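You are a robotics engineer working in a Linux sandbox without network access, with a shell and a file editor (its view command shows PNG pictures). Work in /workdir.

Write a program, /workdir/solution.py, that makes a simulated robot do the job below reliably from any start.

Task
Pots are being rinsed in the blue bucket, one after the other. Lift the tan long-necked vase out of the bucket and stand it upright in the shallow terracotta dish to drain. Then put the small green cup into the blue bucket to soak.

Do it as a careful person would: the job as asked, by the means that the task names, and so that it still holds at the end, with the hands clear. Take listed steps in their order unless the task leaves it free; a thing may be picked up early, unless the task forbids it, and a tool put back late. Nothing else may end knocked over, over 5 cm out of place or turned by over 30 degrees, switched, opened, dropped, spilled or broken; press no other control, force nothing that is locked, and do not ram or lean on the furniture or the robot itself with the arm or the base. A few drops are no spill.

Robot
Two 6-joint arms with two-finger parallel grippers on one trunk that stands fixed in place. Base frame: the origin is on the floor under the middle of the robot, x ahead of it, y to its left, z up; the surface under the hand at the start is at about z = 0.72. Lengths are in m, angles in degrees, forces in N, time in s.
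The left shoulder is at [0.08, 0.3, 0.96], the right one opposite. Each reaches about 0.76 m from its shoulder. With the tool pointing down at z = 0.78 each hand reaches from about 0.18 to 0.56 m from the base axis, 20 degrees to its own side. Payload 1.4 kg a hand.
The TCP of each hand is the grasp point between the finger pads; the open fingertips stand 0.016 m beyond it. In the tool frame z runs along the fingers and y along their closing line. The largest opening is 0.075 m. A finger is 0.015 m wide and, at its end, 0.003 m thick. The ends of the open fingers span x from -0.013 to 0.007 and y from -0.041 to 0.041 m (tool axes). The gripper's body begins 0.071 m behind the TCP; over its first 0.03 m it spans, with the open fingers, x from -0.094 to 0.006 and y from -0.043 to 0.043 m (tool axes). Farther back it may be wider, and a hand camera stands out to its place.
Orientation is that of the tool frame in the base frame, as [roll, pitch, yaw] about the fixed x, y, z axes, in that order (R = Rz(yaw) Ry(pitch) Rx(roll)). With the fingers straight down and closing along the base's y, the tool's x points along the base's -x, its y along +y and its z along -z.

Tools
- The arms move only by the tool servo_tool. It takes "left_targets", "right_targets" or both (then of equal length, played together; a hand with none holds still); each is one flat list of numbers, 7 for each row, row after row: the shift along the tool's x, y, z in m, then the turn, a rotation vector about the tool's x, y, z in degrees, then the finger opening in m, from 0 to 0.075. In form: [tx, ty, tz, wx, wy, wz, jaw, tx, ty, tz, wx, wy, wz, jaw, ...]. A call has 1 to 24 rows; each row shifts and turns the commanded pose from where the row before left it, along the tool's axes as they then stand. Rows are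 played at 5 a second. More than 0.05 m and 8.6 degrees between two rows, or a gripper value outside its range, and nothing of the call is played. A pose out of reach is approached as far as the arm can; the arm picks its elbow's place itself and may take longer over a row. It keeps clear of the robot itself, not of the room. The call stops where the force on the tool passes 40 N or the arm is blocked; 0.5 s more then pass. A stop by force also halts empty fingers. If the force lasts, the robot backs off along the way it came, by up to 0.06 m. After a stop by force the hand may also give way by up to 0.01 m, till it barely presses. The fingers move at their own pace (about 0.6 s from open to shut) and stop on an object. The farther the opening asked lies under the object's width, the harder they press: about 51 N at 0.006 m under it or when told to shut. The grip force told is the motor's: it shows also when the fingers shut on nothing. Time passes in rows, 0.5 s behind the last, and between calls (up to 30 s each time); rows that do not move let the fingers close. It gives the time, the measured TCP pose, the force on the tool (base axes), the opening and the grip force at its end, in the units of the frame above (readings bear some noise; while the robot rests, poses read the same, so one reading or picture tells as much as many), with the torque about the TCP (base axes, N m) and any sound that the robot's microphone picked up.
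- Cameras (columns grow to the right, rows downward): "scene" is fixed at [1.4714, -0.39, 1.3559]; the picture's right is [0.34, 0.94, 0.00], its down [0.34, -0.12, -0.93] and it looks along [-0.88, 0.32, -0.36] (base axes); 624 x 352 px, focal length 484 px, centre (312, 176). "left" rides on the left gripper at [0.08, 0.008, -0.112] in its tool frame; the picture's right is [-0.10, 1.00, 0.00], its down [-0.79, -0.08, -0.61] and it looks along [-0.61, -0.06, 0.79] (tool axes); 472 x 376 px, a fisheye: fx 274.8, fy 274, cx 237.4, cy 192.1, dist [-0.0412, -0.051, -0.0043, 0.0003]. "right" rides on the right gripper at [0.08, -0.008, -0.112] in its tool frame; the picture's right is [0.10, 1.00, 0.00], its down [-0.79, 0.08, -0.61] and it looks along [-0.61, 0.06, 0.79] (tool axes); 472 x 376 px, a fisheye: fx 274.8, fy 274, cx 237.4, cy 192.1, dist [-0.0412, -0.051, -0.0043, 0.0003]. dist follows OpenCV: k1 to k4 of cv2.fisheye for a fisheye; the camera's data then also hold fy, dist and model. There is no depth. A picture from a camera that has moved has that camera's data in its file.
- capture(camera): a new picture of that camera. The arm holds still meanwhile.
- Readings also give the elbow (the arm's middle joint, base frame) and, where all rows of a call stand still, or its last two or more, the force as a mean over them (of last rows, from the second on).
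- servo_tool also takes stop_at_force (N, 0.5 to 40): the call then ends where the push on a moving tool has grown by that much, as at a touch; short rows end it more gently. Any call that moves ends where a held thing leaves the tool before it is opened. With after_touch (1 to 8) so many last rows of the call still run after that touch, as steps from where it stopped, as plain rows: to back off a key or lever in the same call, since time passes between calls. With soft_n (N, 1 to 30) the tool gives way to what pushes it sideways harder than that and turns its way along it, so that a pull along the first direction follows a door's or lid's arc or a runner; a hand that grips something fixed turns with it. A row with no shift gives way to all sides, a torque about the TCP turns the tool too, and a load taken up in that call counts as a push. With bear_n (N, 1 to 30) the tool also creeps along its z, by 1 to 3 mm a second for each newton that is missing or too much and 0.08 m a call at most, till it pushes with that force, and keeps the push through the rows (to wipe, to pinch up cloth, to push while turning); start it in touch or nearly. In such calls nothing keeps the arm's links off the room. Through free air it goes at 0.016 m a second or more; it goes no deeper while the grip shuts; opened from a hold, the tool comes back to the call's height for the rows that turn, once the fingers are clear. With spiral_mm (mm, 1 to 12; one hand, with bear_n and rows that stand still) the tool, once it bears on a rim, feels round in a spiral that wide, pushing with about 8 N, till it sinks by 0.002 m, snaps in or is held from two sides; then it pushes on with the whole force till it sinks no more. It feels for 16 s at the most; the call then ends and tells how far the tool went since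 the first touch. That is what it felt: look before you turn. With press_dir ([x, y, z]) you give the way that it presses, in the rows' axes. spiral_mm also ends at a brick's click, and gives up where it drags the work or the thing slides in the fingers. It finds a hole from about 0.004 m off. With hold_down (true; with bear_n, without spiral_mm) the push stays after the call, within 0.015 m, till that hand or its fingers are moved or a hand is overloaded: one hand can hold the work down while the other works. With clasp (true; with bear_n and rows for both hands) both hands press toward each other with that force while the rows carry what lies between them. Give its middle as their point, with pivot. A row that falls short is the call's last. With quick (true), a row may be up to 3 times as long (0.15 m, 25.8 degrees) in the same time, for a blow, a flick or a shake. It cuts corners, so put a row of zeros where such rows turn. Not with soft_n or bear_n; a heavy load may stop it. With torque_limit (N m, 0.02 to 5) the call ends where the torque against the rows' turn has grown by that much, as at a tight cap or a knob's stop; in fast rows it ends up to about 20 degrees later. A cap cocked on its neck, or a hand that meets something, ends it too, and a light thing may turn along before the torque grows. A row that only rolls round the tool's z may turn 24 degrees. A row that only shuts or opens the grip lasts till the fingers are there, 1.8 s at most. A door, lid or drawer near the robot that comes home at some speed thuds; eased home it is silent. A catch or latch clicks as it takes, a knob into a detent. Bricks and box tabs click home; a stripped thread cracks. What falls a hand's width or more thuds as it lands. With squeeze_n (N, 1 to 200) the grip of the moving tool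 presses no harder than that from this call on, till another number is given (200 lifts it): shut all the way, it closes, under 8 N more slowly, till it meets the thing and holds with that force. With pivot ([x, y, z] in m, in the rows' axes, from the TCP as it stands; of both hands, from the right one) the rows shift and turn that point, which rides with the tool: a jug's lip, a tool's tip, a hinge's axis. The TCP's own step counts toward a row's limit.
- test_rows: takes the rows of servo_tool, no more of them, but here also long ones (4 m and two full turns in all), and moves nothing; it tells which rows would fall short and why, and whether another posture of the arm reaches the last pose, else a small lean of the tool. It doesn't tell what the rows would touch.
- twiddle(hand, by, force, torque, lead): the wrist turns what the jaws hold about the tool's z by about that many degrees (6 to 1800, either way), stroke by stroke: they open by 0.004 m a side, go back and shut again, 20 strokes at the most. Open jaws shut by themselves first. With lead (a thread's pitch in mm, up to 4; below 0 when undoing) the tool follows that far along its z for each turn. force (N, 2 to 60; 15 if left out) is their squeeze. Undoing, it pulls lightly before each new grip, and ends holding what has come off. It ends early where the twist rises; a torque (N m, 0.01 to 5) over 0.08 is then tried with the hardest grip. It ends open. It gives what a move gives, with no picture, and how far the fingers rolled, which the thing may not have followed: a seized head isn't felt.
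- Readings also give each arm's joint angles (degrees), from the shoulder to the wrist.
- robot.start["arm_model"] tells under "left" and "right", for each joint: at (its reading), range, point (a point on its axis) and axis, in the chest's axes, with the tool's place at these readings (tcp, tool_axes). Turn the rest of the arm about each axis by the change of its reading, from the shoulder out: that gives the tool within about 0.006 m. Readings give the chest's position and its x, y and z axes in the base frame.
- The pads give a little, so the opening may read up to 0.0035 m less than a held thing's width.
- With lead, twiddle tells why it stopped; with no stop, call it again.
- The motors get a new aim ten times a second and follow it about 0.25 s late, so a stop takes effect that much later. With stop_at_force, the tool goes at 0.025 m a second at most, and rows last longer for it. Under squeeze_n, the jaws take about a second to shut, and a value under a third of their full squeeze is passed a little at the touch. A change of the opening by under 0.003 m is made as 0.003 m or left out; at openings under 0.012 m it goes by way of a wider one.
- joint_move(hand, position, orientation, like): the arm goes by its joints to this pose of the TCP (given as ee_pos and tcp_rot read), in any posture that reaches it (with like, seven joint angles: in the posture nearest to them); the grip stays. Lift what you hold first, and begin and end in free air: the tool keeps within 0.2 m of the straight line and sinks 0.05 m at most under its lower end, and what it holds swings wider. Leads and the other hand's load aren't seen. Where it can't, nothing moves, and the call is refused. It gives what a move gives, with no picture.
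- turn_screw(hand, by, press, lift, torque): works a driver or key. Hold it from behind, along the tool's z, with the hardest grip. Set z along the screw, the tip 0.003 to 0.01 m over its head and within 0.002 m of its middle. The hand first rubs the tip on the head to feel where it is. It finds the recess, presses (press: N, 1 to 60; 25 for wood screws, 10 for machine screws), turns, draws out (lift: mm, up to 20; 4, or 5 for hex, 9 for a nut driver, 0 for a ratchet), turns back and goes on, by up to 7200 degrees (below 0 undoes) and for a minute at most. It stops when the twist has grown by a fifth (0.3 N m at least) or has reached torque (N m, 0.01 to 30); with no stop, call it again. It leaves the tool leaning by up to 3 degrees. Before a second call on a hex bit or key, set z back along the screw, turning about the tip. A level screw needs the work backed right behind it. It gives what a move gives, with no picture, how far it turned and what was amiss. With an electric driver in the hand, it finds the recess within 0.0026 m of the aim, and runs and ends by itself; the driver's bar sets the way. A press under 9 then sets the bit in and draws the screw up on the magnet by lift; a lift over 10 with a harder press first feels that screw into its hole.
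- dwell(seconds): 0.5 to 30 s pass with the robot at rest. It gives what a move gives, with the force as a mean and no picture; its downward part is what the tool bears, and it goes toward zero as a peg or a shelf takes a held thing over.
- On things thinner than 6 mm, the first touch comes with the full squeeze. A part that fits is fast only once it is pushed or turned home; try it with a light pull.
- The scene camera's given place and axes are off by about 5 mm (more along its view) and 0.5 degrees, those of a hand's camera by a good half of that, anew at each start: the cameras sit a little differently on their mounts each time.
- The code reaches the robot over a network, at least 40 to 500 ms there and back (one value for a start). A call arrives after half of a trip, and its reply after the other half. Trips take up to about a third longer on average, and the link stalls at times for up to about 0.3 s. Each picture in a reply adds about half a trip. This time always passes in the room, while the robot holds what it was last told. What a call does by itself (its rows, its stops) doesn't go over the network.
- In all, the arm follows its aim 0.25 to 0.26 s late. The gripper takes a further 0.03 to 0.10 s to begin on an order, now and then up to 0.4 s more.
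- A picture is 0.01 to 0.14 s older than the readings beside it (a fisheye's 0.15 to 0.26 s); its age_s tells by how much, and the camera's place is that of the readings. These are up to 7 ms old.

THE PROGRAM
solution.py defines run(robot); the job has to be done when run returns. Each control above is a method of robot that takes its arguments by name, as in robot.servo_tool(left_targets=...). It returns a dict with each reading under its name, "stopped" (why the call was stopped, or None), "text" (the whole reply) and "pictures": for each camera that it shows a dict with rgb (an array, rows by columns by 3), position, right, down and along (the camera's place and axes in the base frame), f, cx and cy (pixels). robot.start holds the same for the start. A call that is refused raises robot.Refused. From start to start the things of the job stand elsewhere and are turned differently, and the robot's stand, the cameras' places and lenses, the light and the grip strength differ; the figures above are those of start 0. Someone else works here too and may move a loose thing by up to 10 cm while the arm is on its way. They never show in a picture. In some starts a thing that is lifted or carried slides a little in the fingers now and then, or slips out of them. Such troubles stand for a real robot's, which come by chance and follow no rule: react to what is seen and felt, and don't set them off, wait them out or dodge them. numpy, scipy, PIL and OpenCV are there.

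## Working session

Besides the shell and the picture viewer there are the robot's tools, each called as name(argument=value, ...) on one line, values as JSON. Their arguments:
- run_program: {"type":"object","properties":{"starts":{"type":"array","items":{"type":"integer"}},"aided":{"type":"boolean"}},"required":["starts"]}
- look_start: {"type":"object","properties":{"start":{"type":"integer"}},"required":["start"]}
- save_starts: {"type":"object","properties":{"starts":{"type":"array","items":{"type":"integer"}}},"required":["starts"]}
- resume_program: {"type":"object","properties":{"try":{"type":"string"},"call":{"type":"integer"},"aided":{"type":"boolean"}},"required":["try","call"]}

Start 0 reads:
t: 0.0
left_ee_pos: [0.399, 0.3028, 0.8855]
left_tcp_rot: [179.6, 0.4, 179.9]
left_wrist_force: [0.2, -0.6, 0.8]
left_wrist_torque: [-0.01, -0.01, 0.01]
left_opening: 0.0749
left_grip_force: 0.1
left_joint angles: [-0.2, 26.7, 0.0, 93.1, 59.8, 90.4, -0.3]
left_elbow: [0.199, 0.3, 1.196]
right_ee_pos: [0.3984, -0.2998, 0.8846]
right_tcp_rot: [-179.6, 0.3, -179.4]
right_wrist_force: [0.0, 0.0, 0.0]
right_wrist_torque: [0.02, -0.01, -0.03]
right_opening: 0.0749
right_grip_force: 0.1
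right_joint angles: [0.3, 26.8, 0.0, 93.2, 59.7, 90.4, -0.3]
right_elbow: [0.1989, -0.2989, 1.196]
chest position: [0.0001, -0.0002, 0.96]
chest axes: [[1.0, 0.0, 0.0], [0.0, 1.0, 0.0], [0.0, 0.0, 1.0]]
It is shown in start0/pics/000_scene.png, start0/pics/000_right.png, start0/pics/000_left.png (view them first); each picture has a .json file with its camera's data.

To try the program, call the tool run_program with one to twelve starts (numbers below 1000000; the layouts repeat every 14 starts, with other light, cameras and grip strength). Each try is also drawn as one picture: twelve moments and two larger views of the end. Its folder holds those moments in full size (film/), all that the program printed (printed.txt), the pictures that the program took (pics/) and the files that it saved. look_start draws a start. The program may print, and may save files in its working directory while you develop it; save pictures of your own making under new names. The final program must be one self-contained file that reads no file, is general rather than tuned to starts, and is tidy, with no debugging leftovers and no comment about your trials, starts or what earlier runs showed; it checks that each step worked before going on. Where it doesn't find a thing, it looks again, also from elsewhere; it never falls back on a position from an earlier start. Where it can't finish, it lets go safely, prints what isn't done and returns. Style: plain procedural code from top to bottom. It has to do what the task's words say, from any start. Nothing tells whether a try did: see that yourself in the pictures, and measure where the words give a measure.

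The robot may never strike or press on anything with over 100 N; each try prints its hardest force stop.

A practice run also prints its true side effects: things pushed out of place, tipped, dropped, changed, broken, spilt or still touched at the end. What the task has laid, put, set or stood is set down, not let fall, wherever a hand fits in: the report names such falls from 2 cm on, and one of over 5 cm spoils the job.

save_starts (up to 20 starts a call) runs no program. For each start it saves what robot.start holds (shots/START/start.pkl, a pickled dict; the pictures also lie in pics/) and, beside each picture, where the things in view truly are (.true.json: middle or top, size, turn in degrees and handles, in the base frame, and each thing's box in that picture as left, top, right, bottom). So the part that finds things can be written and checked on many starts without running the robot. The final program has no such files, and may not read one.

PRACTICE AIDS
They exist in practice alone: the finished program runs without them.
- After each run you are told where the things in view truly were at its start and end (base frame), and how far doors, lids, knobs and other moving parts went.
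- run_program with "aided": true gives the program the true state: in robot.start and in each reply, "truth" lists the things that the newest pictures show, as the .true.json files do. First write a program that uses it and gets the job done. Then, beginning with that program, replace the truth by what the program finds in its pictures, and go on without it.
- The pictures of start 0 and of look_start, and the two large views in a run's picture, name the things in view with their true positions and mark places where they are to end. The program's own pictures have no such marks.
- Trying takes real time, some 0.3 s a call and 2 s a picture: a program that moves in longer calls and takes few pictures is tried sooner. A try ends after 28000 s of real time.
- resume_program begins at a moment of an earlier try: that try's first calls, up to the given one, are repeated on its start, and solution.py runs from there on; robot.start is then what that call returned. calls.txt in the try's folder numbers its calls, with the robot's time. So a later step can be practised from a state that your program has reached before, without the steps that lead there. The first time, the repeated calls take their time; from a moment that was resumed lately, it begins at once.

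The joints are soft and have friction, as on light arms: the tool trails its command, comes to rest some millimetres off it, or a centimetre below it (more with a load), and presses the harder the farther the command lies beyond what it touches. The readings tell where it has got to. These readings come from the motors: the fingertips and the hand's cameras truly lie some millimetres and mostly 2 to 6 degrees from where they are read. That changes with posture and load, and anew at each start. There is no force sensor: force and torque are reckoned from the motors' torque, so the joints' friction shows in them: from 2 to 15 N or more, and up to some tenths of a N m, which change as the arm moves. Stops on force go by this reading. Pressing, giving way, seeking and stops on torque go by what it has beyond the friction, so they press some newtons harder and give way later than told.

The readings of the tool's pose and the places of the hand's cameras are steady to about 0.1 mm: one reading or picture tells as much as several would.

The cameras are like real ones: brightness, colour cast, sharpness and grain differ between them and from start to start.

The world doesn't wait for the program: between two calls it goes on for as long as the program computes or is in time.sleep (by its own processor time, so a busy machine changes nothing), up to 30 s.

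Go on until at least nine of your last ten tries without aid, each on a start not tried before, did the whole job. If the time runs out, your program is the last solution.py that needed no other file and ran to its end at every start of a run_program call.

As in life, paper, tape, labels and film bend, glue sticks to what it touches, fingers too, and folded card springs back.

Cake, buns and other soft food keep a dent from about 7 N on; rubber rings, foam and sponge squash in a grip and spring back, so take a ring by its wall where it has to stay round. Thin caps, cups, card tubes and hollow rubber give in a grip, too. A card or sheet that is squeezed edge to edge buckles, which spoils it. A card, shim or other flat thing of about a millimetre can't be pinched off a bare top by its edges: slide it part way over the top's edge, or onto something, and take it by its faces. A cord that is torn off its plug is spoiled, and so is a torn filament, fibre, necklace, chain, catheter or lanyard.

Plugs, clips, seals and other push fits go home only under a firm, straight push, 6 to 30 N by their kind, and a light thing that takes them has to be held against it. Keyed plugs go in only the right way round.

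```bash
cd /workdir; ls -laR . | head -50; for f in start0/pics/*.json; do echo $f; cat $f; echo; done; nproc; python3 --version
```

```text
.:
total 16
drwxr-xr-x  4 agent agent 4096 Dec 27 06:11 .
drwxr-xr-x 22 root  root  4096 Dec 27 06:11 ..
drwxr-xr-x  2 agent agent 4096 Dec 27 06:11 pics
drwxr-xr-x  3 agent agent 4096 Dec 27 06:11 start0

./pics:
total 8
drwxr-xr-x 2 agent agent 4096 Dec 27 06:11 .
drwxr-xr-x 4 agent agent 4096 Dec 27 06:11 ..

./start0:
total 12
drwxr-xr-x 3 agent agent 4096 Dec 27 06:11 .
drwxr-xr-x 4 agent agent 4096 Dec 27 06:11 ..
drwxr-xr-x 2 agent agent 4096 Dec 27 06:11 pics

./start0/pics:
total 860
drwxr-xr-x 2 agent agent   4096 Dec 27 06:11 .
drwxr-xr-x 3 agent agent   4096 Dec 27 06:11 ..
-rw-r--r-- 1 agent agent    274 Jan  1  1970 000_left.json
-rw-r--r-- 1 agent agent 259831 Jan  1  1970 000_left.png
-rw-r--r-- 1 agent agent    276 Jan  1  1970 000_right.json
-rw-r--r-- 1 agent agent 235125 Jan  1  1970 000_right.png
-rw-r--r-- 1 agent agent    196 Jan  1  1970 000_scene.json
-rw-r--r-- 1 agent agent 359267 Jan  1  1970 000_scene.png
start0/pics/000_left.json
{"position": [0.3184, 0.3105, 0.9967], "right": [0.0982, 0.9951, 0.0083], "down": [0.7832, -0.0824, 0.6162], "along": [0.614, -0.054, -0.7875], "f": 274.8, "cx": 237.4, "cy": 192.1, "fy": 274.0, "dist": [-0.0412, -0.051, -0.0043, 0.0003], "model": "fisheye", "age_s": 0.205}
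start0/pics/000_right.json
{"position": [0.3182, -0.3077, 0.9955], "right": [-0.1092, 0.994, -0.0069], "down": [0.7839, 0.0904, 0.6144], "along": [0.6113, 0.0617, -0.7889], "f": 274.8, "cx": 237.4, "cy": 192.1, "fy": 274.0, "dist": [-0.0412, -0.051, -0.0043, 0.0003], "model": "fisheye", "age_s": 0.169}
start0/pics/000_scene.json
{"position": [1.4714, -0.39, 1.3559], "right": [0.3434, 0.9392, 0.0], "down": [0.3351, -0.1225, -0.9342], "along": [-0.8774, 0.3208, -0.3568], "f": 483.6, "cx": 312.0, "cy": 176.0, "age_s": 0.028}
2
Python 3.13.15
```

View /workdir/start0/pics/000_scene.png

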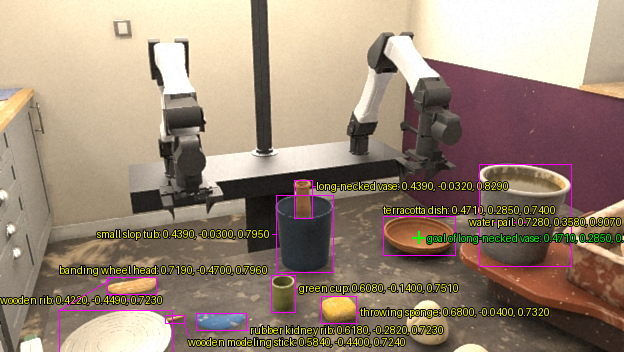

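View /workdir/start0/pics/000_right.png

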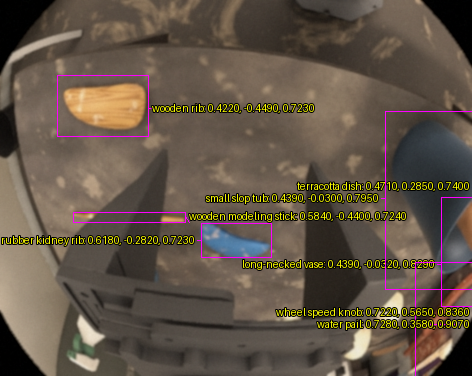

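View /workdir/start0/pics/000_left.png

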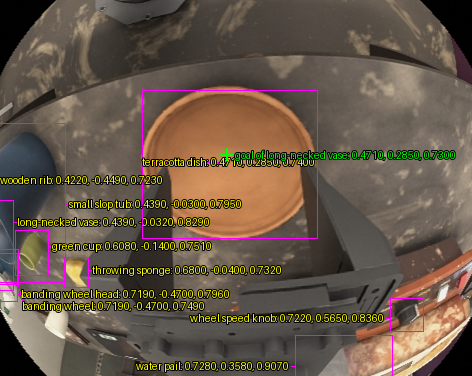

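save_starts(starts=[0,1,2,3,4,5,6,7,8,9,10,11,12,13,14,15,16,17,18,19])

```text
shots/0: start.pkl, pics/000_scene.true.json, pics/000_right.true.json, pics/000_left.true.json
shots/1: start.pkl, pics/000_scene.true.json, pics/000_right.true.json, pics/000_left.true.json
shots/2: start.pkl, pics/000_scene.true.json, pics/000_right.true.json, pics/000_left.true.json
shots/3: start.pkl, pics/000_scene.true.json, pics/000_right.true.json, pics/000_left.true.json
shots/4: start.pkl, pics/000_scene.true.json, pics/000_right.true.json, pics/000_left.true.json
shots/5: start.pkl, pics/000_scene.true.json, pics/000_right.true.json, pics/000_left.true.json
shots/6: start.pkl, pics/000_scene.true.json, pics/000_right.true.json, pics/000_left.true.json
shots/7: start.pkl, pics/000_scene.true.json, pics/000_right.true.json, pics/000_left.true.json
shots/8: start.pkl, pics/000_scene.true.json, pics/000_right.true.json, pics/000_left.true.json
shots/9: start.pkl, pics/000_scene.true.json, pics/000_right.true.json, pics/000_left.true.json
shots/10: start.pkl, pics/000_scene.true.json, pics/000_right.true.json, pics/000_left.true.json
shots/11: start.pkl, pics/000_scene.true.json, pics/000_right.true.json, pics/000_left.true.json
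shots/12: start.pkl, pics/000_scene.true.json, pics/000_right.true.json, pics/000_left.true.json
shots/13: start.pkl, pics/000_scene.true.json, pics/000_right.true.json, pics/000_left.true.json
shots/14: start.pkl, pics/000_scene.true.json, pics/000_right.true.json, pics/000_left.true.json
shots/15: start.pkl, pics/000_scene.true.json, pics/000_right.true.json, pics/000_left.true.json
shots/16: start.pkl, pics/000_scene.true.json, pics/000_right.true.json, pics/000_left.true.json
shots/17: start.pkl, pics/000_scene.true.json, pics/000_right.true.json, pics/000_left.true.json
shots/18: start.pkl, pics/000_scene.true.json, pics/000_right.true.json, pics/000_left.true.json
shots/19: start.pkl, pics/000_scene.true.json, pics/000_right.true.json, pics/000_left.true.json
```

```bash
cd /workdir; ls -R shots/0; cat shots/0/pics/000_scene.true.json; echo; python3 -c "
import pickle
d=pickle.load(open('shots/0/start.pkl','rb'))
for k,v in d.items():
    if k=='pictures':
        for c,p in v.items(): print(c,{a:(b if a!='rgb' else b.shape) for a,b in p.items()})
    else: print(k,v)
"
```

```text
shots/0:
pics
start.pkl

shots/0/pics:
000_left.json
000_left.png
000_left.true.json
000_right.json
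000_right.png
000_right.true.json
000_scene.json
000_scene.png
000_scene.true.json
{"time_s": 0.0, "things": [{"name": "long-necked vase", "centre": [0.439, -0.032, 0.829], "size": [0.112, 0.112, 0.208], "yaw": -90.0, "tilt": 2, "foot_top_z": [0.722, 0.936], "box": [294, 180, 312, 218]}, {"name": "terracotta dish", "centre": [0.471, 0.285, 0.74], "size": [0.188, 0.188, 0.04], "yaw": -75.0, "tilt": 0, "foot_top_z": [0.72, 0.76], "box": [383, 216, 455, 255]}, {"name": "green cup", "centre": [0.608, -0.14, 0.751], "size": [0.05, 0.05, 0.062], "yaw": -13.0, "tilt": 0, "foot_top_z": [0.72, 0.782], "box": [271, 275, 295, 312]}, {"name": "small slop tub", "centre": [0.439, -0.03, 0.795], "size": [0.14, 0.14, 0.15], "yaw": -90.0, "tilt": 0, "foot_top_z": [0.72, 0.87], "box": [276, 195, 333, 272]}, {"name": "wooden rib", "centre": [0.422, -0.449, 0.723], "size": [0.11, 0.053, 0.007], "yaw": -90.0, "tilt": 0, "foot_top_z": [0.72, 0.727], "box": [107, 277, 156, 294]}, {"name": "rubber kidney rib", "centre": [0.618, -0.282, 0.723], "size": [0.105, 0.051, 0.006], "yaw": -110.0, "tilt": 0, "foot_top_z": [0.72, 0.726], "box": [196, 313, 246, 330]}, {"name": "wooden modeling stick", "centre": [0.584, -0.44, 0.724], "size": [0.18, 0.007, 0.007], "yaw": -85.0, "tilt": 0, "foot_top_z": [0.72, 0.727], "box": [165, 315, 184, 323]}, {"name": "water pail", "centre": [0.728, 0.358, 0.907], "size": [0.167, 0.167, 0.174], "yaw": -90.0, "tilt": 0, "foot_top_z": [0.82, 0.994], "box": [479, 164, 571, 266]}, {"name": "banding wheel head", "centre": [0.719, -0.47, 0.796], "moves": "turns", "axis": [0.0, 0.0, 1.0], "pivot": [0.719, -0.47, 0.789], "now": -0.0, "shut_open": [0.0, 360.0], "box": [59, 310, 172, 352]}, {"name": "banding wheel", "centre": [0.719, -0.47, 0.749], "size": [0.14, 0.14, 0.058], "yaw":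 -90.0, "tilt": 0, "foot_top_z": [0.72, 0.778]}, {"name": "throwing sponge", "centre": [0.68, -0.04, 0.732], "corners": [[0.706, -0.066, 0.728], [0.706, -0.014, 0.729], [0.654, -0.013, 0.728], [0.654, -0.066, 0.728]], "top_z": 0.75, "box": [321, 296, 356, 323]}, {"name": "wheel speed knob", "centre": [0.722, 0.565, 0.836], "handles": [[0.722, 0.565, 0.842]], "moves": "turns", "axis": [0.0, 0.0, -1.0], "pivot": [0.722, 0.565, 0.822], "now": 0.0, "shut_open": [0.0, 200.0]}]}
stopped None
text t: 0.0
left_ee_pos: [0.399, 0.3028, 0.8855]
left_tcp_rot: [179.6, 0.4, 179.9]
left_wrist_force: [0.2, -0.6, 0.8]
left_wrist_torque: [-0.01, -0.01, 0.01]
left_opening: 0.0749
left_grip_force: 0.1
left_joint angles: [-0.2, 26.7, 0.0, 93.1, 59.8, 90.4, -0.3]
left_elbow: [0.199, 0.3, 1.196]
right_ee_pos: [0.3984, -0.2998, 0.8846]
right_tcp_rot: [-179.6, 0.3, -179.4]
right_wrist_force: [0.0, 0.0, 0.0]
right_wrist_torque: [0.02, -0.01, -0.03]
right_opening: 0.0749
right_grip_force: 0.1
right_joint angles: [0.3, 26.8, 0.0, 93.2, 59.7, 90.4, -0.3]
right_elbow: [0.1989, -0.2989, 1.196]
chest position: [0.0001, -0.0002, 0.96]
chest axes: [[1.0, 0.0, 0.0], [0.0, 1.0, 0.0], [0.0, 0.0, 1.0]]
t 0.0
left_ee_pos [0.399, 0.3028, 0.8855]
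left_tcp_rot [179.6, 0.4, 179.9]
left_wrist_force [0.2, -0.6, 0.8]
left_wrist_torque [-0.01, -0.01, 0.01]
left_opening 0.0749
left_grip_force 0.1
left_joint angles [-0.2, 26.7, 0.0, 93.1, 59.8, 90.4, -0.3]
left_elbow [0.199, 0.3, 1.196]
right_ee_pos [0.3984, -0.2998, 0.8846]
right_tcp_rot [-179.6, 0.3, -179.4]
right_wrist_force [0.0, 0.0, 0.0]
right_wrist_torque [0.02, -0.01, -0.03]
right_opening 0.0749
right_grip_force 0.1
right_joint angles [0.3, 26.8, 0.0, 93.2, 59.7, 90.4, -0.3]
right_elbow [0.1989, -0.2989, 1.196]
chest position [0.0001, -0.0002, 0.96]
chest axes [[1.0, 0.0, 0.0], [0.0, 1.0, 0.0], [0.0, 0.0, 1.0]]
scene {'position': array([ 1.4714, -0.39  ,  1.3559]), 'right': array([0.3434, 0.9392, 0.    ]), 'down': array([ 0.3351, -0.1225, -0.9342]), 'along': array([-0.8774,  0.3208, -0.3568]), 'f': 483.6, 'cx': 312.0, 'cy': 176.0, 'age_s': 0.028, 'rgb': (352, 624, 3)}
right {'position': array([ 0.3182, -0.3077,  0.9955]), 'right': array([-0.1092,  0.994 , -0.0069]), 'down': array([0.7839, 0.0904, 0.6144]), 'along': array([ 0.6113,  0.0617, -0.7889]), 'f': 274.8, 'cx': 237.4, 'cy': 192.1, 'fy': 274.0, 'dist': array([-0.0412, -0.051 , -0.0043,  0.0003]), 'model': 'fisheye', 'age_s': 0.169, 'rgb': (376, 472, 3)}
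left {'position': array([0.3184, 0.3105, 0.9967]), 'right': array([0.0982, 0.9951, 0.0083]), 'down': array([ 0.7832, -0.0824,  0.6162]), 'along': array([ 0.614 , -0.054 , -0.7875]), 'f': 274.8, 'cx': 237.4, 'cy': 192.1, 'fy': 274.0, 'dist': array([-0.0412, -0.051 , -0.0043,  0.0003]), 'model': 'fisheye', 'age_s': 0.205, 'rgb': (376, 472, 3)}
arm_model {'left': {'at': [-0.21, 26.71, 0.0, 93.07, 59.8, 90.44, -0.31], 'range': [[-148.0, 173.0], [-88.0, 118.0], [0.0, 0.0], [2.0, 175.0], [-88.0, 88.0], [2.0, 178.0], [-118.0, 118.0]], 'point': [[0.06, 0.3, -0.0409], [0.08, 0.3, 0.0], [0.08, 0.3, 0.0], [0.1987, 0.3005, 0.2358], [0.4411, 0.3014, 0.1662], [0.4812, 0.3015, 0.0925], [0.4419, 0.3017, 0.0569]], 'axis': [[0.0, 0.0, -1.0], [-0.0037, 1.0, 0.0], [0.0, 0.0, 0.0], [-0.0037, 1.0, 0.0], [-0.0037, 1.0, 0.0], [1.0, 0.0037, 0.0074], [-0.0073, -0.0077, 0.9999]], 'slides': [False, False, False, False, False, False, False], 'tcp': [0.3989, 0.3028, -0.0744], 'tool_axes': [[-1.0, 0.0017, -0.0073], [0.0016, 1.0, 0.0077], [0.0073, 0.0077, -0.9999]]}, 'right': {'at': [0.28, 26.78, 0.0, 93.24, 59.71, 90.38, -0.34], 'range': [[-148.0, 173.0], [-88.0, 118.0], [0.0, 0.0], [2.0, 175.0], [-88.0, 88.0], [2.0, 178.0], [-118.0, 118.0]], 'point': [[0.06, -0.3, -0.0409], [0.08, -0.2999, 0.0], [0.08, -0.2999, 0.0], [0.199, -0.2993, 0.2357], [0.4411, -0.2981, 0.1651], [0.481, -0.2979, 0.0912], [0.4416, -0.2983, 0.0558]], 'axis': [[0.0, 0.0, 1.0], [-0.005, 1.0, 0.0], [0.0, 0.0, 0.0], [-0.005, 1.0, 0.0], [-0.005, 1.0, 0.0], [-1.0, -0.005, -0.0048], [0.0048, -0.0066, -1.0]], 'slides': [False, False, False, False, False, False, False], 'tcp': [0.3983, -0.2997, -0.0754], 'tool_axes': [[-0.9999, -0.0109, -0.0048], [-0.0108, 0.9999, -0.0067], [0.0048, -0.0066, -1.0]]}}
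```

```bash
cd /workdir; mkdir -p dev; python3 -c "
import pickle, numpy as np
from PIL import Image, ImageDraw
for name,rng in (('a',range(0,8)),('b',range(8,16))):
    W=Image.new('RGB',(624*2,352*4))
    for j,i in enumerate(rng):
        d=pickle.load(open(f'shots/{i}/start.pkl','rb'))
        im=Image.fromarray(d['pictures']['scene']['rgb'])
        ImageDraw.Draw(im).text((5,5),str(i),fill=(255,0,0))
        W.paste(im,(624*(j%2),352*(j//2)))
    W.save(f'dev/sheet_{name}.png')
"
```

```text
(no output)
```

View /workdir/dev/sheet_a.png

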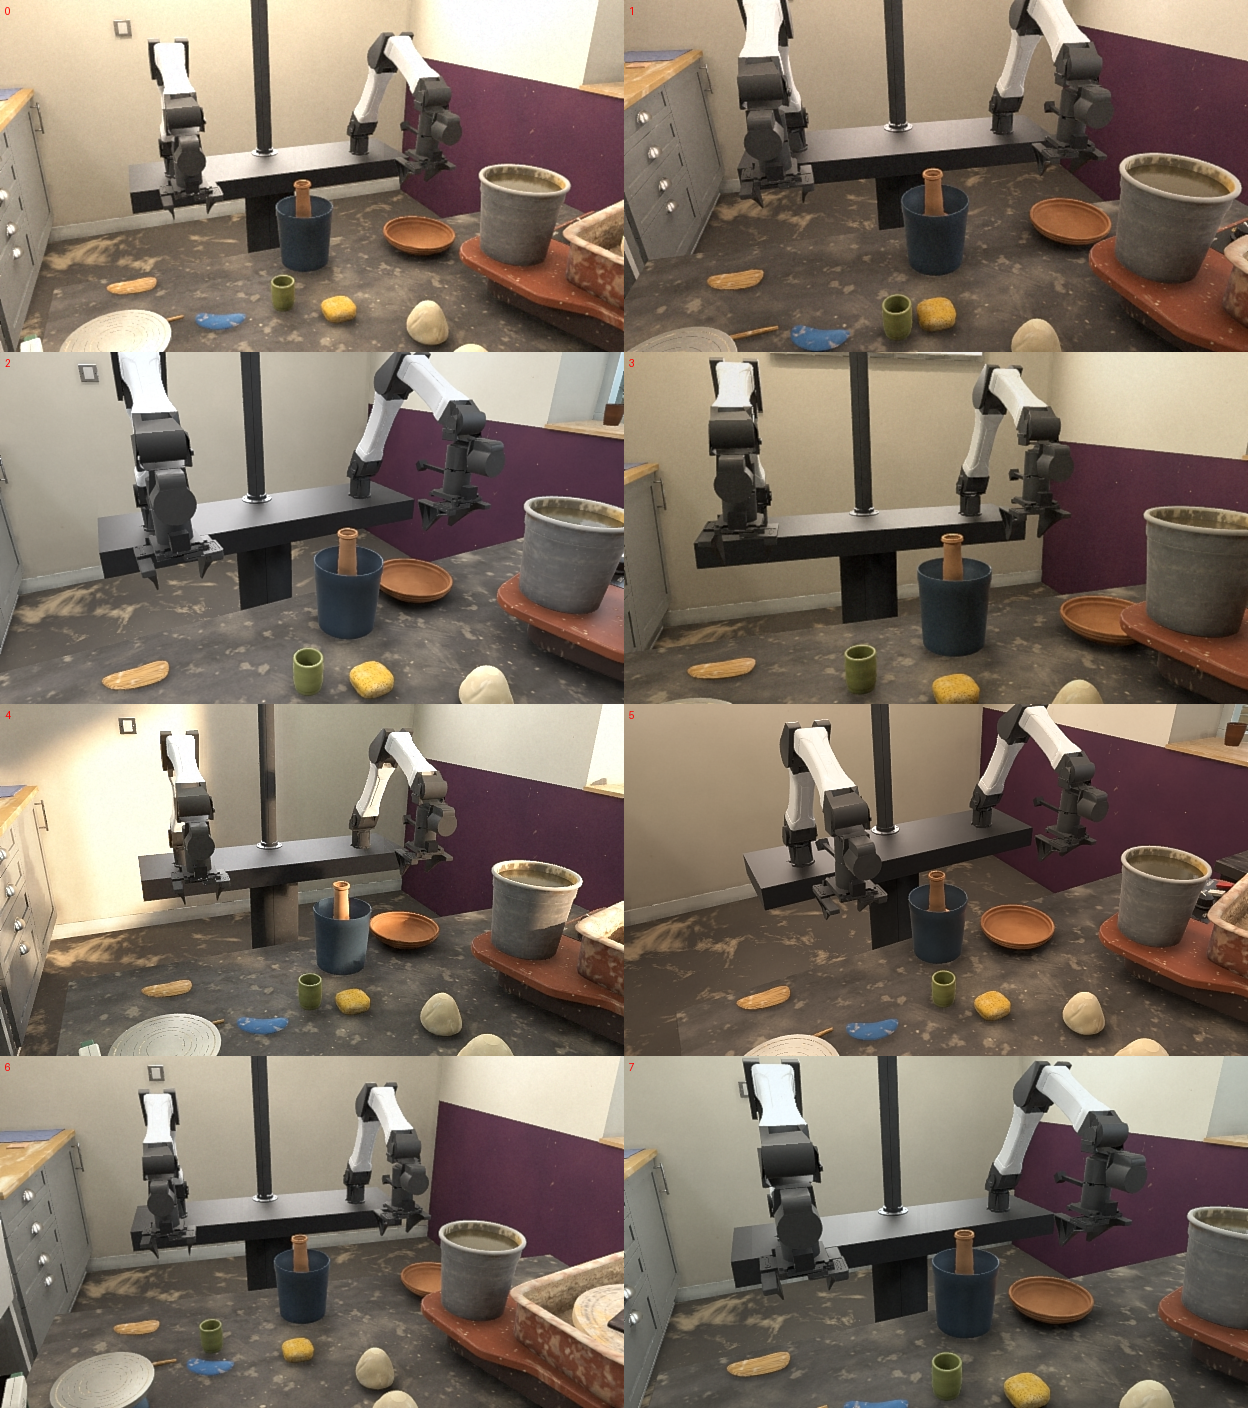

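View /workdir/dev/sheet_b.png

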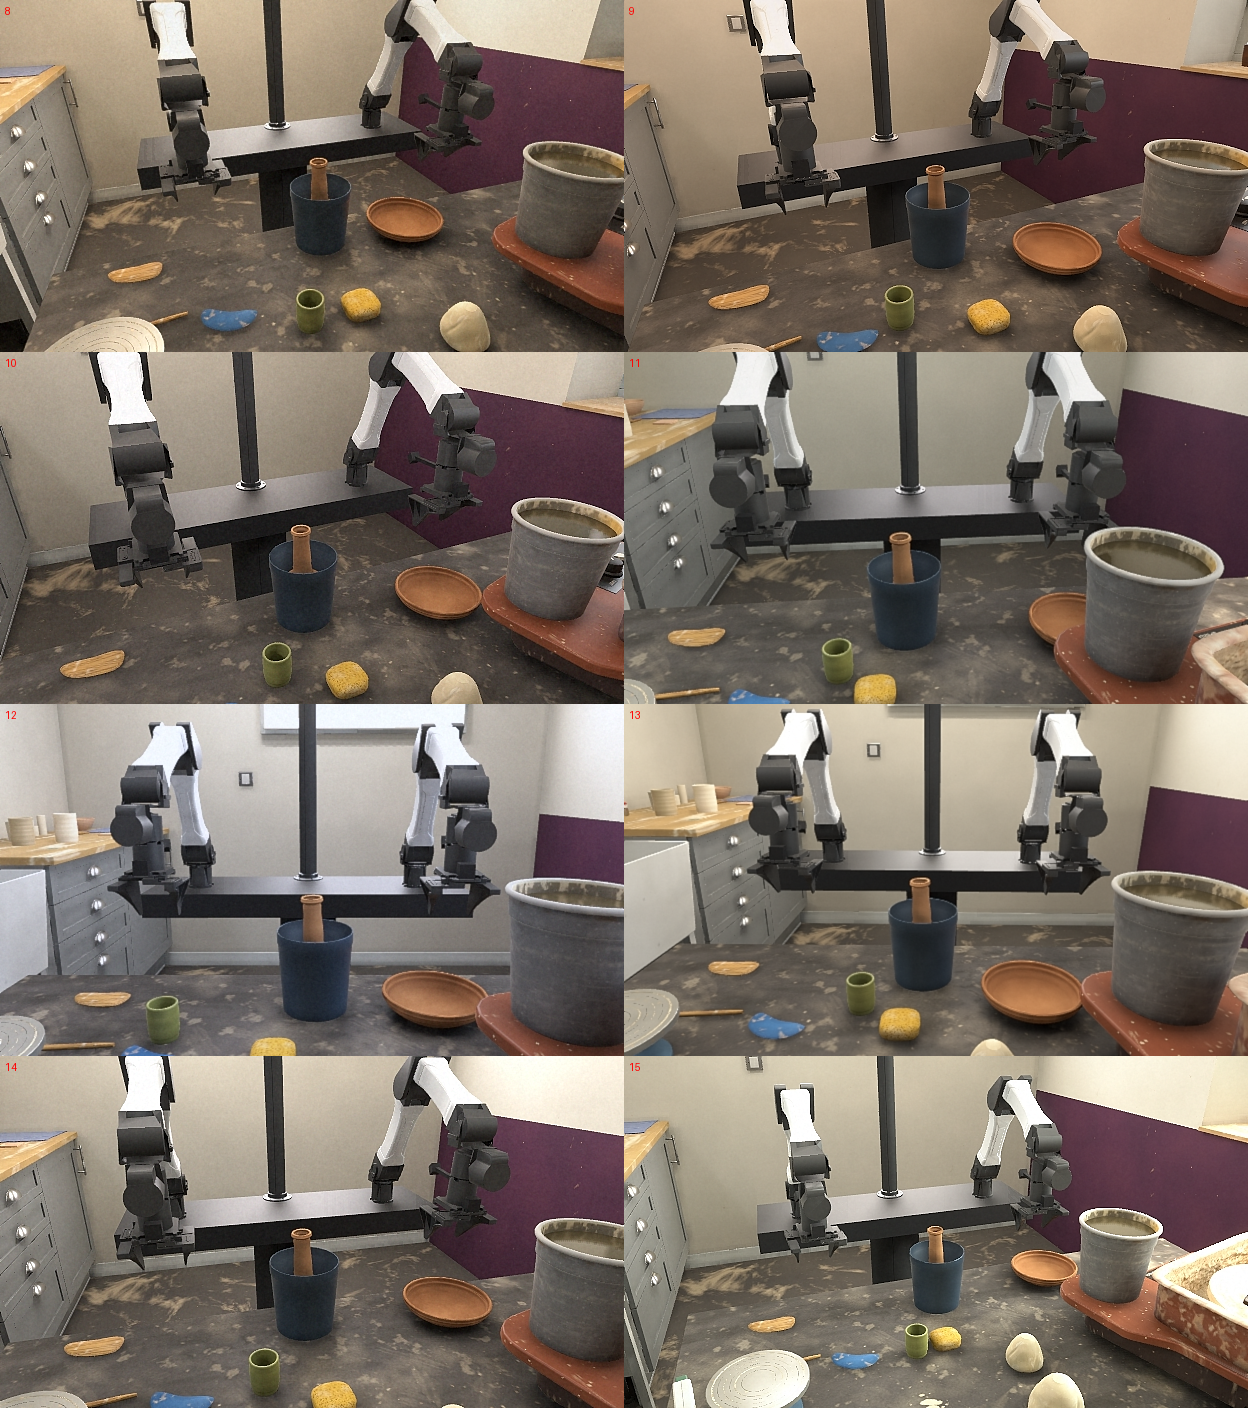

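```bash
cd /workdir; python3 -c "
import json,pickle
for i in range(20):
    T={}
    for c in ('scene','left','right'):
        for t in json.load(open(f'shots/{i}/pics/000_{c}.true.json'))['things']: T[t['name']]=t
    d=pickle.load(open(f'shots/{i}/start.pkl','rb'))
    print(i, 'cam',d['pictures']['scene']['position'],d['pictures']['scene']['f'], d['left_ee_pos'], d['right_ee_pos'])
    for n in ('long-necked vase','small slop tub','terracotta dish','green cup'):
        t=T.get(n)
        print('   ',n,t and (t['centre'],t['size'],t['tilt'],t['foot_top_z']))
    print('    others',[(n,t['centre'][:2]) for n,t in T.items() if n not in ('long-necked vase','small slop tub','terracotta dish','green cup')] if i<3 else '')
"
```

```text
0 cam [ 1.4714 -0.39    1.3559] 483.6 [0.399, 0.3028, 0.8855] [0.3984, -0.2998, 0.8846]
    long-necked vase ([0.439, -0.032, 0.829], [0.112, 0.112, 0.208], 2, [0.722, 0.936])
    small slop tub ([0.439, -0.03, 0.795], [0.14, 0.14, 0.15], 0, [0.72, 0.87])
    terracotta dish ([0.471, 0.285, 0.74], [0.188, 0.188, 0.04], 0, [0.72, 0.76])
    green cup ([0.608, -0.14, 0.751], [0.05, 0.05, 0.062], 0, [0.72, 0.782])
    others [('wooden rib', [0.422, -0.449]), ('rubber kidney rib', [0.618, -0.282]), ('wooden modeling stick', [0.584, -0.44]), ('water pail', [0.728, 0.358]), ('banding wheel head', [0.719, -0.47]), ('banding wheel', [0.719, -0.47]), ('throwing sponge', [0.68, -0.04]), ('wheel speed knob', [0.722, 0.565])]
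1 cam [ 1.2195 -0.1763  1.302 ] 427.1 [0.3966, 0.3003, 0.8849] [0.3977, -0.3022, 0.884]
    long-necked vase ([0.45, -0.001, 0.829], [0.112, 0.112, 0.208], 2, [0.722, 0.936])
    small slop tub ([0.45, 0.001, 0.795], [0.14, 0.14, 0.15], 0, [0.72, 0.87])
    terracotta dish ([0.416, 0.343, 0.74], [0.188, 0.188, 0.04], 0, [0.72, 0.76])
    green cup ([0.641, -0.112, 0.751], [0.05, 0.05, 0.062], 0, [0.72, 0.782])
    others [('wooden rib', [0.433, -0.418]), ('wooden modeling stick', [0.595, -0.409]), ('rubber kidney rib', [0.629, -0.251]), ('water pail', [0.678, 0.358]), ('banding wheel head', [0.73, -0.439]), ('throwing sponge', [0.63, -0.04]), ('wheel speed knob', [0.672, 0.565]), ('banding wheel', [0.73, -0.439]), ('small porcelain lump', [0.75, 0.101]), ('wheel direction switch', [0.653, 0.647])]
2 cam [ 1.0815 -0.3844  1.2378] 404.9 [0.3967, 0.3031, 0.8852] [0.3946, -0.3029, 0.8845]
    long-necked vase ([0.45, 0.017, 0.829], [0.112, 0.112, 0.208], 2, [0.722, 0.936])
    small slop tub ([0.45, 0.019, 0.795], [0.14, 0.14, 0.15], 0, [0.72, 0.87])
    terracotta dish ([0.404, 0.234, 0.74], [0.188, 0.188, 0.04], 0, [0.72, 0.76])
    green cup ([0.583, -0.138, 0.751], [0.05, 0.05, 0.062], 0, [0.72, 0.782])
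    others [('wooden rib', [0.433, -0.4]), ('wooden modeling stick', [0.595, -0.391]), ('water pail', [0.678, 0.358]), ('rubber kidney rib', [0.629, -0.233]), ('banding wheel head', [0.73, -0.421]), ('wheel speed knob', [0.672, 0.565]), ('throwing sponge', [0.63, -0.04]), ('banding wheel', [0.73, -0.421]), ('small porcelain lump', [0.75, 0.101]), ('wheel direction switch', [0.653, 0.647])]
3 cam [ 1.3338 -0.2163  1.1586] 468.3 [0.398, 0.2976, 0.8847] [0.3996, -0.3012, 0.8847]
    long-necked vase ([0.55, 0.07, 0.829], [0.112, 0.112, 0.208], 2, [0.722, 0.936])
    small slop tub ([0.55, 0.072, 0.795], [0.14, 0.14, 0.15], 0, [0.72, 0.87])
    terracotta dish ([0.606, 0.384, 0.74], [0.188, 0.188, 0.04], 0, [0.72, 0.76])
    green cup ([0.651, -0.124, 0.751], [0.05, 0.05, 0.062], 0, [0.72, 0.782])
    others 
4 cam [ 1.5208 -0.4399  1.343 ] 483.6 [0.3984, 0.3032, 0.8851] [0.3979, -0.3008, 0.8843]
    long-necked vase ([0.55, 0.01, 0.829], [0.112, 0.112, 0.208], 2, [0.722, 0.936])
    small slop tub ([0.55, 0.012, 0.795], [0.14, 0.14, 0.15], 0, [0.72, 0.87])
    terracotta dish ([0.491, 0.226, 0.74], [0.188, 0.188, 0.04], 0, [0.72, 0.76])
    green cup ([0.689, -0.122, 0.751], [0.05, 0.05, 0.062], 0, [0.72, 0.782])
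    others 
5 cam [ 1.2935 -0.5798  1.4283] 483.6 [0.3975, 0.3004, 0.8855] [0.3989, -0.3024, 0.8843]
    long-necked vase ([0.433, -0.082, 0.829], [0.112, 0.112, 0.208], 2, [0.722, 0.936])
    small slop tub ([0.433, -0.08, 0.795], [0.14, 0.14, 0.15], 0, [0.72, 0.87])
    terracotta dish ([0.481, 0.129, 0.74], [0.188, 0.188, 0.04], 0, [0.72, 0.76])
    green cup ([0.603, -0.163, 0.751], [0.05, 0.05, 0.062], 0, [0.72, 0.782])
    others 
6 cam [ 1.5712 -0.2201  1.3989] 483.6 [0.3969, 0.3024, 0.8849] [0.3965, -0.3017, 0.8843]
    long-necked vase ([0.5, 0.01, 0.829], [0.112, 0.112, 0.208], 2, [0.722, 0.936])
    small slop tub ([0.5, 0.012, 0.795], [0.14, 0.14, 0.15], 0, [0.72, 0.87])
    terracotta dish ([0.475, 0.401, 0.74], [0.188, 0.188, 0.04], 0, [0.72, 0.76])
    green cup ([0.604, -0.227, 0.751], [0.05, 0.05, 0.062], 0, [0.72, 0.782])
    others 
7 cam [ 1.0755 -0.3448  1.211 ] 405.9 [0.3975, 0.2974, 0.8841] [0.3972, -0.3025, 0.8832]
    long-necked vase ([0.384, 0.018, 0.829], [0.112, 0.112, 0.208], 2, [0.722, 0.936])
    small slop tub ([0.384, 0.02, 0.795], [0.14, 0.14, 0.15], 0, [0.72, 0.87])
    terracotta dish ([0.414, 0.227, 0.74], [0.188, 0.188, 0.04], 0, [0.72, 0.76])
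    green cup ([0.563, -0.106, 0.751], [0.05, 0.05, 0.062], 0, [0.72, 0.782])
    others 
8 cam [ 1.1656 -0.3098  1.269 ] 380.2 [0.3995, 0.303, 0.8853] [0.3986, -0.3006, 0.8847]
    long-necked vase ([0.441, -0.032, 0.829], [0.112, 0.112, 0.208], 2, [0.722, 0.936])
    small slop tub ([0.441, -0.03, 0.795], [0.14, 0.14, 0.15], 0, [0.72, 0.87])
    terracotta dish ([0.465, 0.188, 0.74], [0.188, 0.188, 0.04], 0, [0.72, 0.76])
    green cup ([0.68, -0.141, 0.751], [0.05, 0.05, 0.062], 0, [0.72, 0.782])
    others 
9 cam [ 1.1446 -0.3357  1.235 ] 393.7 [0.3934, 0.3028, 0.8883] [0.3966, -0.3001, 0.8868]
    long-necked vase ([0.442, -0.032, 0.829], [0.112, 0.112, 0.208], 2, [0.722, 0.936])
    small slop tub ([0.442, -0.03, 0.795], [0.14, 0.14, 0.15], 0, [0.72, 0.87])
    terracotta dish ([0.571, 0.198, 0.74], [0.188, 0.188, 0.04], 0, [0.72, 0.76])
    green cup ([0.612, -0.182, 0.751], [0.05, 0.05, 0.062], 0, [0.72, 0.782])
    others 
10 cam [ 1.096  -0.3168  1.3017] 416.1 [0.3966, 0.3008, 0.8848] [0.3984, -0.3003, 0.8844]
    long-necked vase ([0.416, -0.032, 0.829], [0.112, 0.112, 0.208], 2, [0.722, 0.936])
    small slop tub ([0.416, -0.03, 0.795], [0.14, 0.14, 0.15], 0, [0.72, 0.87])
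    terracotta dish ([0.499, 0.264, 0.74], [0.188, 0.188, 0.04], 0, [0.72, 0.76])
    green cup ([0.564, -0.145, 0.751], [0.05, 0.05, 0.062], 0, [0.72, 0.782])
    others 
11 cam [ 1.2208 -0.0444  1.2714] 457.5 [0.3975, 0.3003, 0.885] [0.3972, -0.2994, 0.8844]
    long-necked vase ([0.45, -0.035, 0.829], [0.112, 0.112, 0.208], 2, [0.722, 0.936])
    small slop tub ([0.45, -0.033, 0.795], [0.14, 0.14, 0.15], 0, [0.72, 0.87])
    terracotta dish ([0.489, 0.305, 0.74], [0.188, 0.188, 0.04], 0, [0.72, 0.76])
    green cup ([0.568, -0.155, 0.751], [0.05, 0.05, 0.062], 0, [0.72, 0.782])
    others 
12 cam [1.2688 0.021  1.12  ] 438.7 [0.3983, 0.2972, 0.8852] [0.3936, -0.2994, 0.8843]
    long-necked vase ([0.5, 0.02, 0.829], [0.112, 0.112, 0.208], 2, [0.722, 0.936])
    small slop tub ([0.5, 0.022, 0.795], [0.14, 0.14, 0.15], 0, [0.72, 0.87])
    terracotta dish ([0.519, 0.24, 0.74], [0.188, 0.188, 0.04], 0, [0.72, 0.76])
    green cup ([0.609, -0.227, 0.751], [0.05, 0.05, 0.062], 0, [0.72, 0.782])
    others 
13 cam [1.2631 0.0266 1.1744] 406.2 [0.397, 0.3021, 0.8852] [0.3969, -0.2995, 0.8845]
    long-necked vase ([0.5, -0.01, 0.829], [0.112, 0.112, 0.208], 2, [0.722, 0.936])
    small slop tub ([0.5, -0.008, 0.795], [0.14, 0.14, 0.15], 0, [0.72, 0.87])
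    terracotta dish ([0.595, 0.199, 0.74], [0.188, 0.188, 0.04], 0, [0.72, 0.76])
    green cup ([0.618, -0.117, 0.751], [0.05, 0.05, 0.062], 0, [0.72, 0.782])
    others 
14 cam [ 1.1913 -0.1996  1.236 ] 418.9 [0.3988, 0.3002, 0.8851] [0.3985, -0.2995, 0.8846]
    long-necked vase ([0.439, -0.032, 0.829], [0.112, 0.112, 0.208], 2, [0.722, 0.936])
    small slop tub ([0.439, -0.03, 0.795], [0.14, 0.14, 0.15], 0, [0.72, 0.87])
    terracotta dish ([0.471, 0.285, 0.74], [0.188, 0.188, 0.04], 0, [0.72, 0.76])
    green cup ([0.608, -0.14, 0.751], [0.05, 0.05, 0.062], 0, [0.72, 0.782])
    others 
15 cam [ 1.5026 -0.3667  1.4087] 483.6 [0.3969, 0.2973, 0.8852] [0.3977, -0.2998, 0.8845]
    long-necked vase ([0.45, -0.001, 0.829], [0.112, 0.112, 0.208], 2, [0.722, 0.936])
    small slop tub ([0.45, 0.001, 0.795], [0.14, 0.14, 0.15], 0, [0.72, 0.87])
    terracotta dish ([0.416, 0.343, 0.74], [0.188, 0.188, 0.04], 0, [0.72, 0.76])
    green cup ([0.641, -0.112, 0.751], [0.05, 0.05, 0.062], 0, [0.72, 0.782])
    others 
16 cam [1.1927 0.1335 1.2181] 462.7 [0.3971, 0.2974, 0.8849] [0.3951, -0.2998, 0.8844]
    long-necked vase ([0.45, 0.017, 0.829], [0.112, 0.112, 0.208], 2, [0.722, 0.936])
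    small slop tub ([0.45, 0.019, 0.795], [0.14, 0.14, 0.15], 0, [0.72, 0.87])
    terracotta dish ([0.404, 0.234, 0.74], [0.188, 0.188, 0.04], 0, [0.72, 0.76])
    green cup ([0.583, -0.138, 0.751], [0.05, 0.05, 0.062], 0, [0.72, 0.782])
    others 
17 cam [ 0.8974 -0.6992  1.1259] 434.1 [0.3979, 0.3033, 0.8848] [0.3994, -0.3007, 0.884]
    long-necked vase ([0.55, 0.07, 0.829], [0.112, 0.112, 0.208], 2, [0.722, 0.936])
    small slop tub ([0.55, 0.072, 0.795], [0.14, 0.14, 0.15], 0, [0.72, 0.87])
    terracotta dish ([0.606, 0.384, 0.74], [0.188, 0.188, 0.04], 0, [0.72, 0.76])
    green cup ([0.651, -0.124, 0.751], [0.05, 0.05, 0.062], 0, [0.72, 0.782])
    others 
18 cam [ 1.2741 -0.06    1.2572] 424.7 [0.3983, 0.3001, 0.8856] [0.3978, -0.3021, 0.8841]
    long-necked vase ([0.55, 0.01, 0.829], [0.112, 0.112, 0.208], 2, [0.722, 0.936])
    small slop tub ([0.55, 0.012, 0.795], [0.14, 0.14, 0.15], 0, [0.72, 0.87])
    terracotta dish ([0.491, 0.226, 0.74], [0.188, 0.188, 0.04], 0, [0.72, 0.76])
    green cup ([0.689, -0.122, 0.751], [0.05, 0.05, 0.062], 0, [0.72, 0.782])
    others 
19 cam [ 0.9318 -0.517   1.2917] 369.0 [0.3977, 0.3028, 0.8854] [0.3992, -0.301, 0.8844]
    long-necked vase ([0.433, -0.082, 0.829], [0.112, 0.112, 0.208], 2, [0.722, 0.936])
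    small slop tub ([0.433, -0.08, 0.795], [0.14, 0.14, 0.15], 0, [0.72, 0.87])
    terracotta dish ([0.481, 0.129, 0.74], [0.188, 0.188, 0.04], 0, [0.72, 0.76])
    green cup ([0.603, -0.163, 0.751], [0.05, 0.05, 0.062], 0, [0.72, 0.782])
    others 
```

```bash
cd /workdir; python3 -c "
import pickle, numpy as np, json
from PIL import Image, ImageDraw
W=Image.new('RGB',(1500,1000))
for j,(i,box) in enumerate([(2,(280,100,530,350)),(12,(90,90,340,340)),(10,(240,100,490,350)),(17,None),(19,None),(16,None)]):
    d=pickle.load(open(f'shots/{i}/start.pkl','rb'))
    im=Image.fromarray(d['pictures']['scene']['rgb'])
    if box: im=im.crop(box).resize((500,500),Image.LANCZOS)
    else: im=im.resize((500,282),Image.LANCZOS)
    W.paste(im,(500*(j%3),500*(j//3)))
W.save('dev/z.png')
W=Image.new('RGB',(472*3,376*2))
for j,i in enumerate([2,5,13]):
    d=pickle.load(open(f'shots/{i}/start.pkl','rb'))
    W.paste(Image.fromarray(d['pictures']['left']['rgb']),(472*j,0))
    W.paste(Image.fromarray(d['pictures']['right']['rgb']),(472*j,376))
W.save('dev/z2.png')
"
```

```text
(no output)
```

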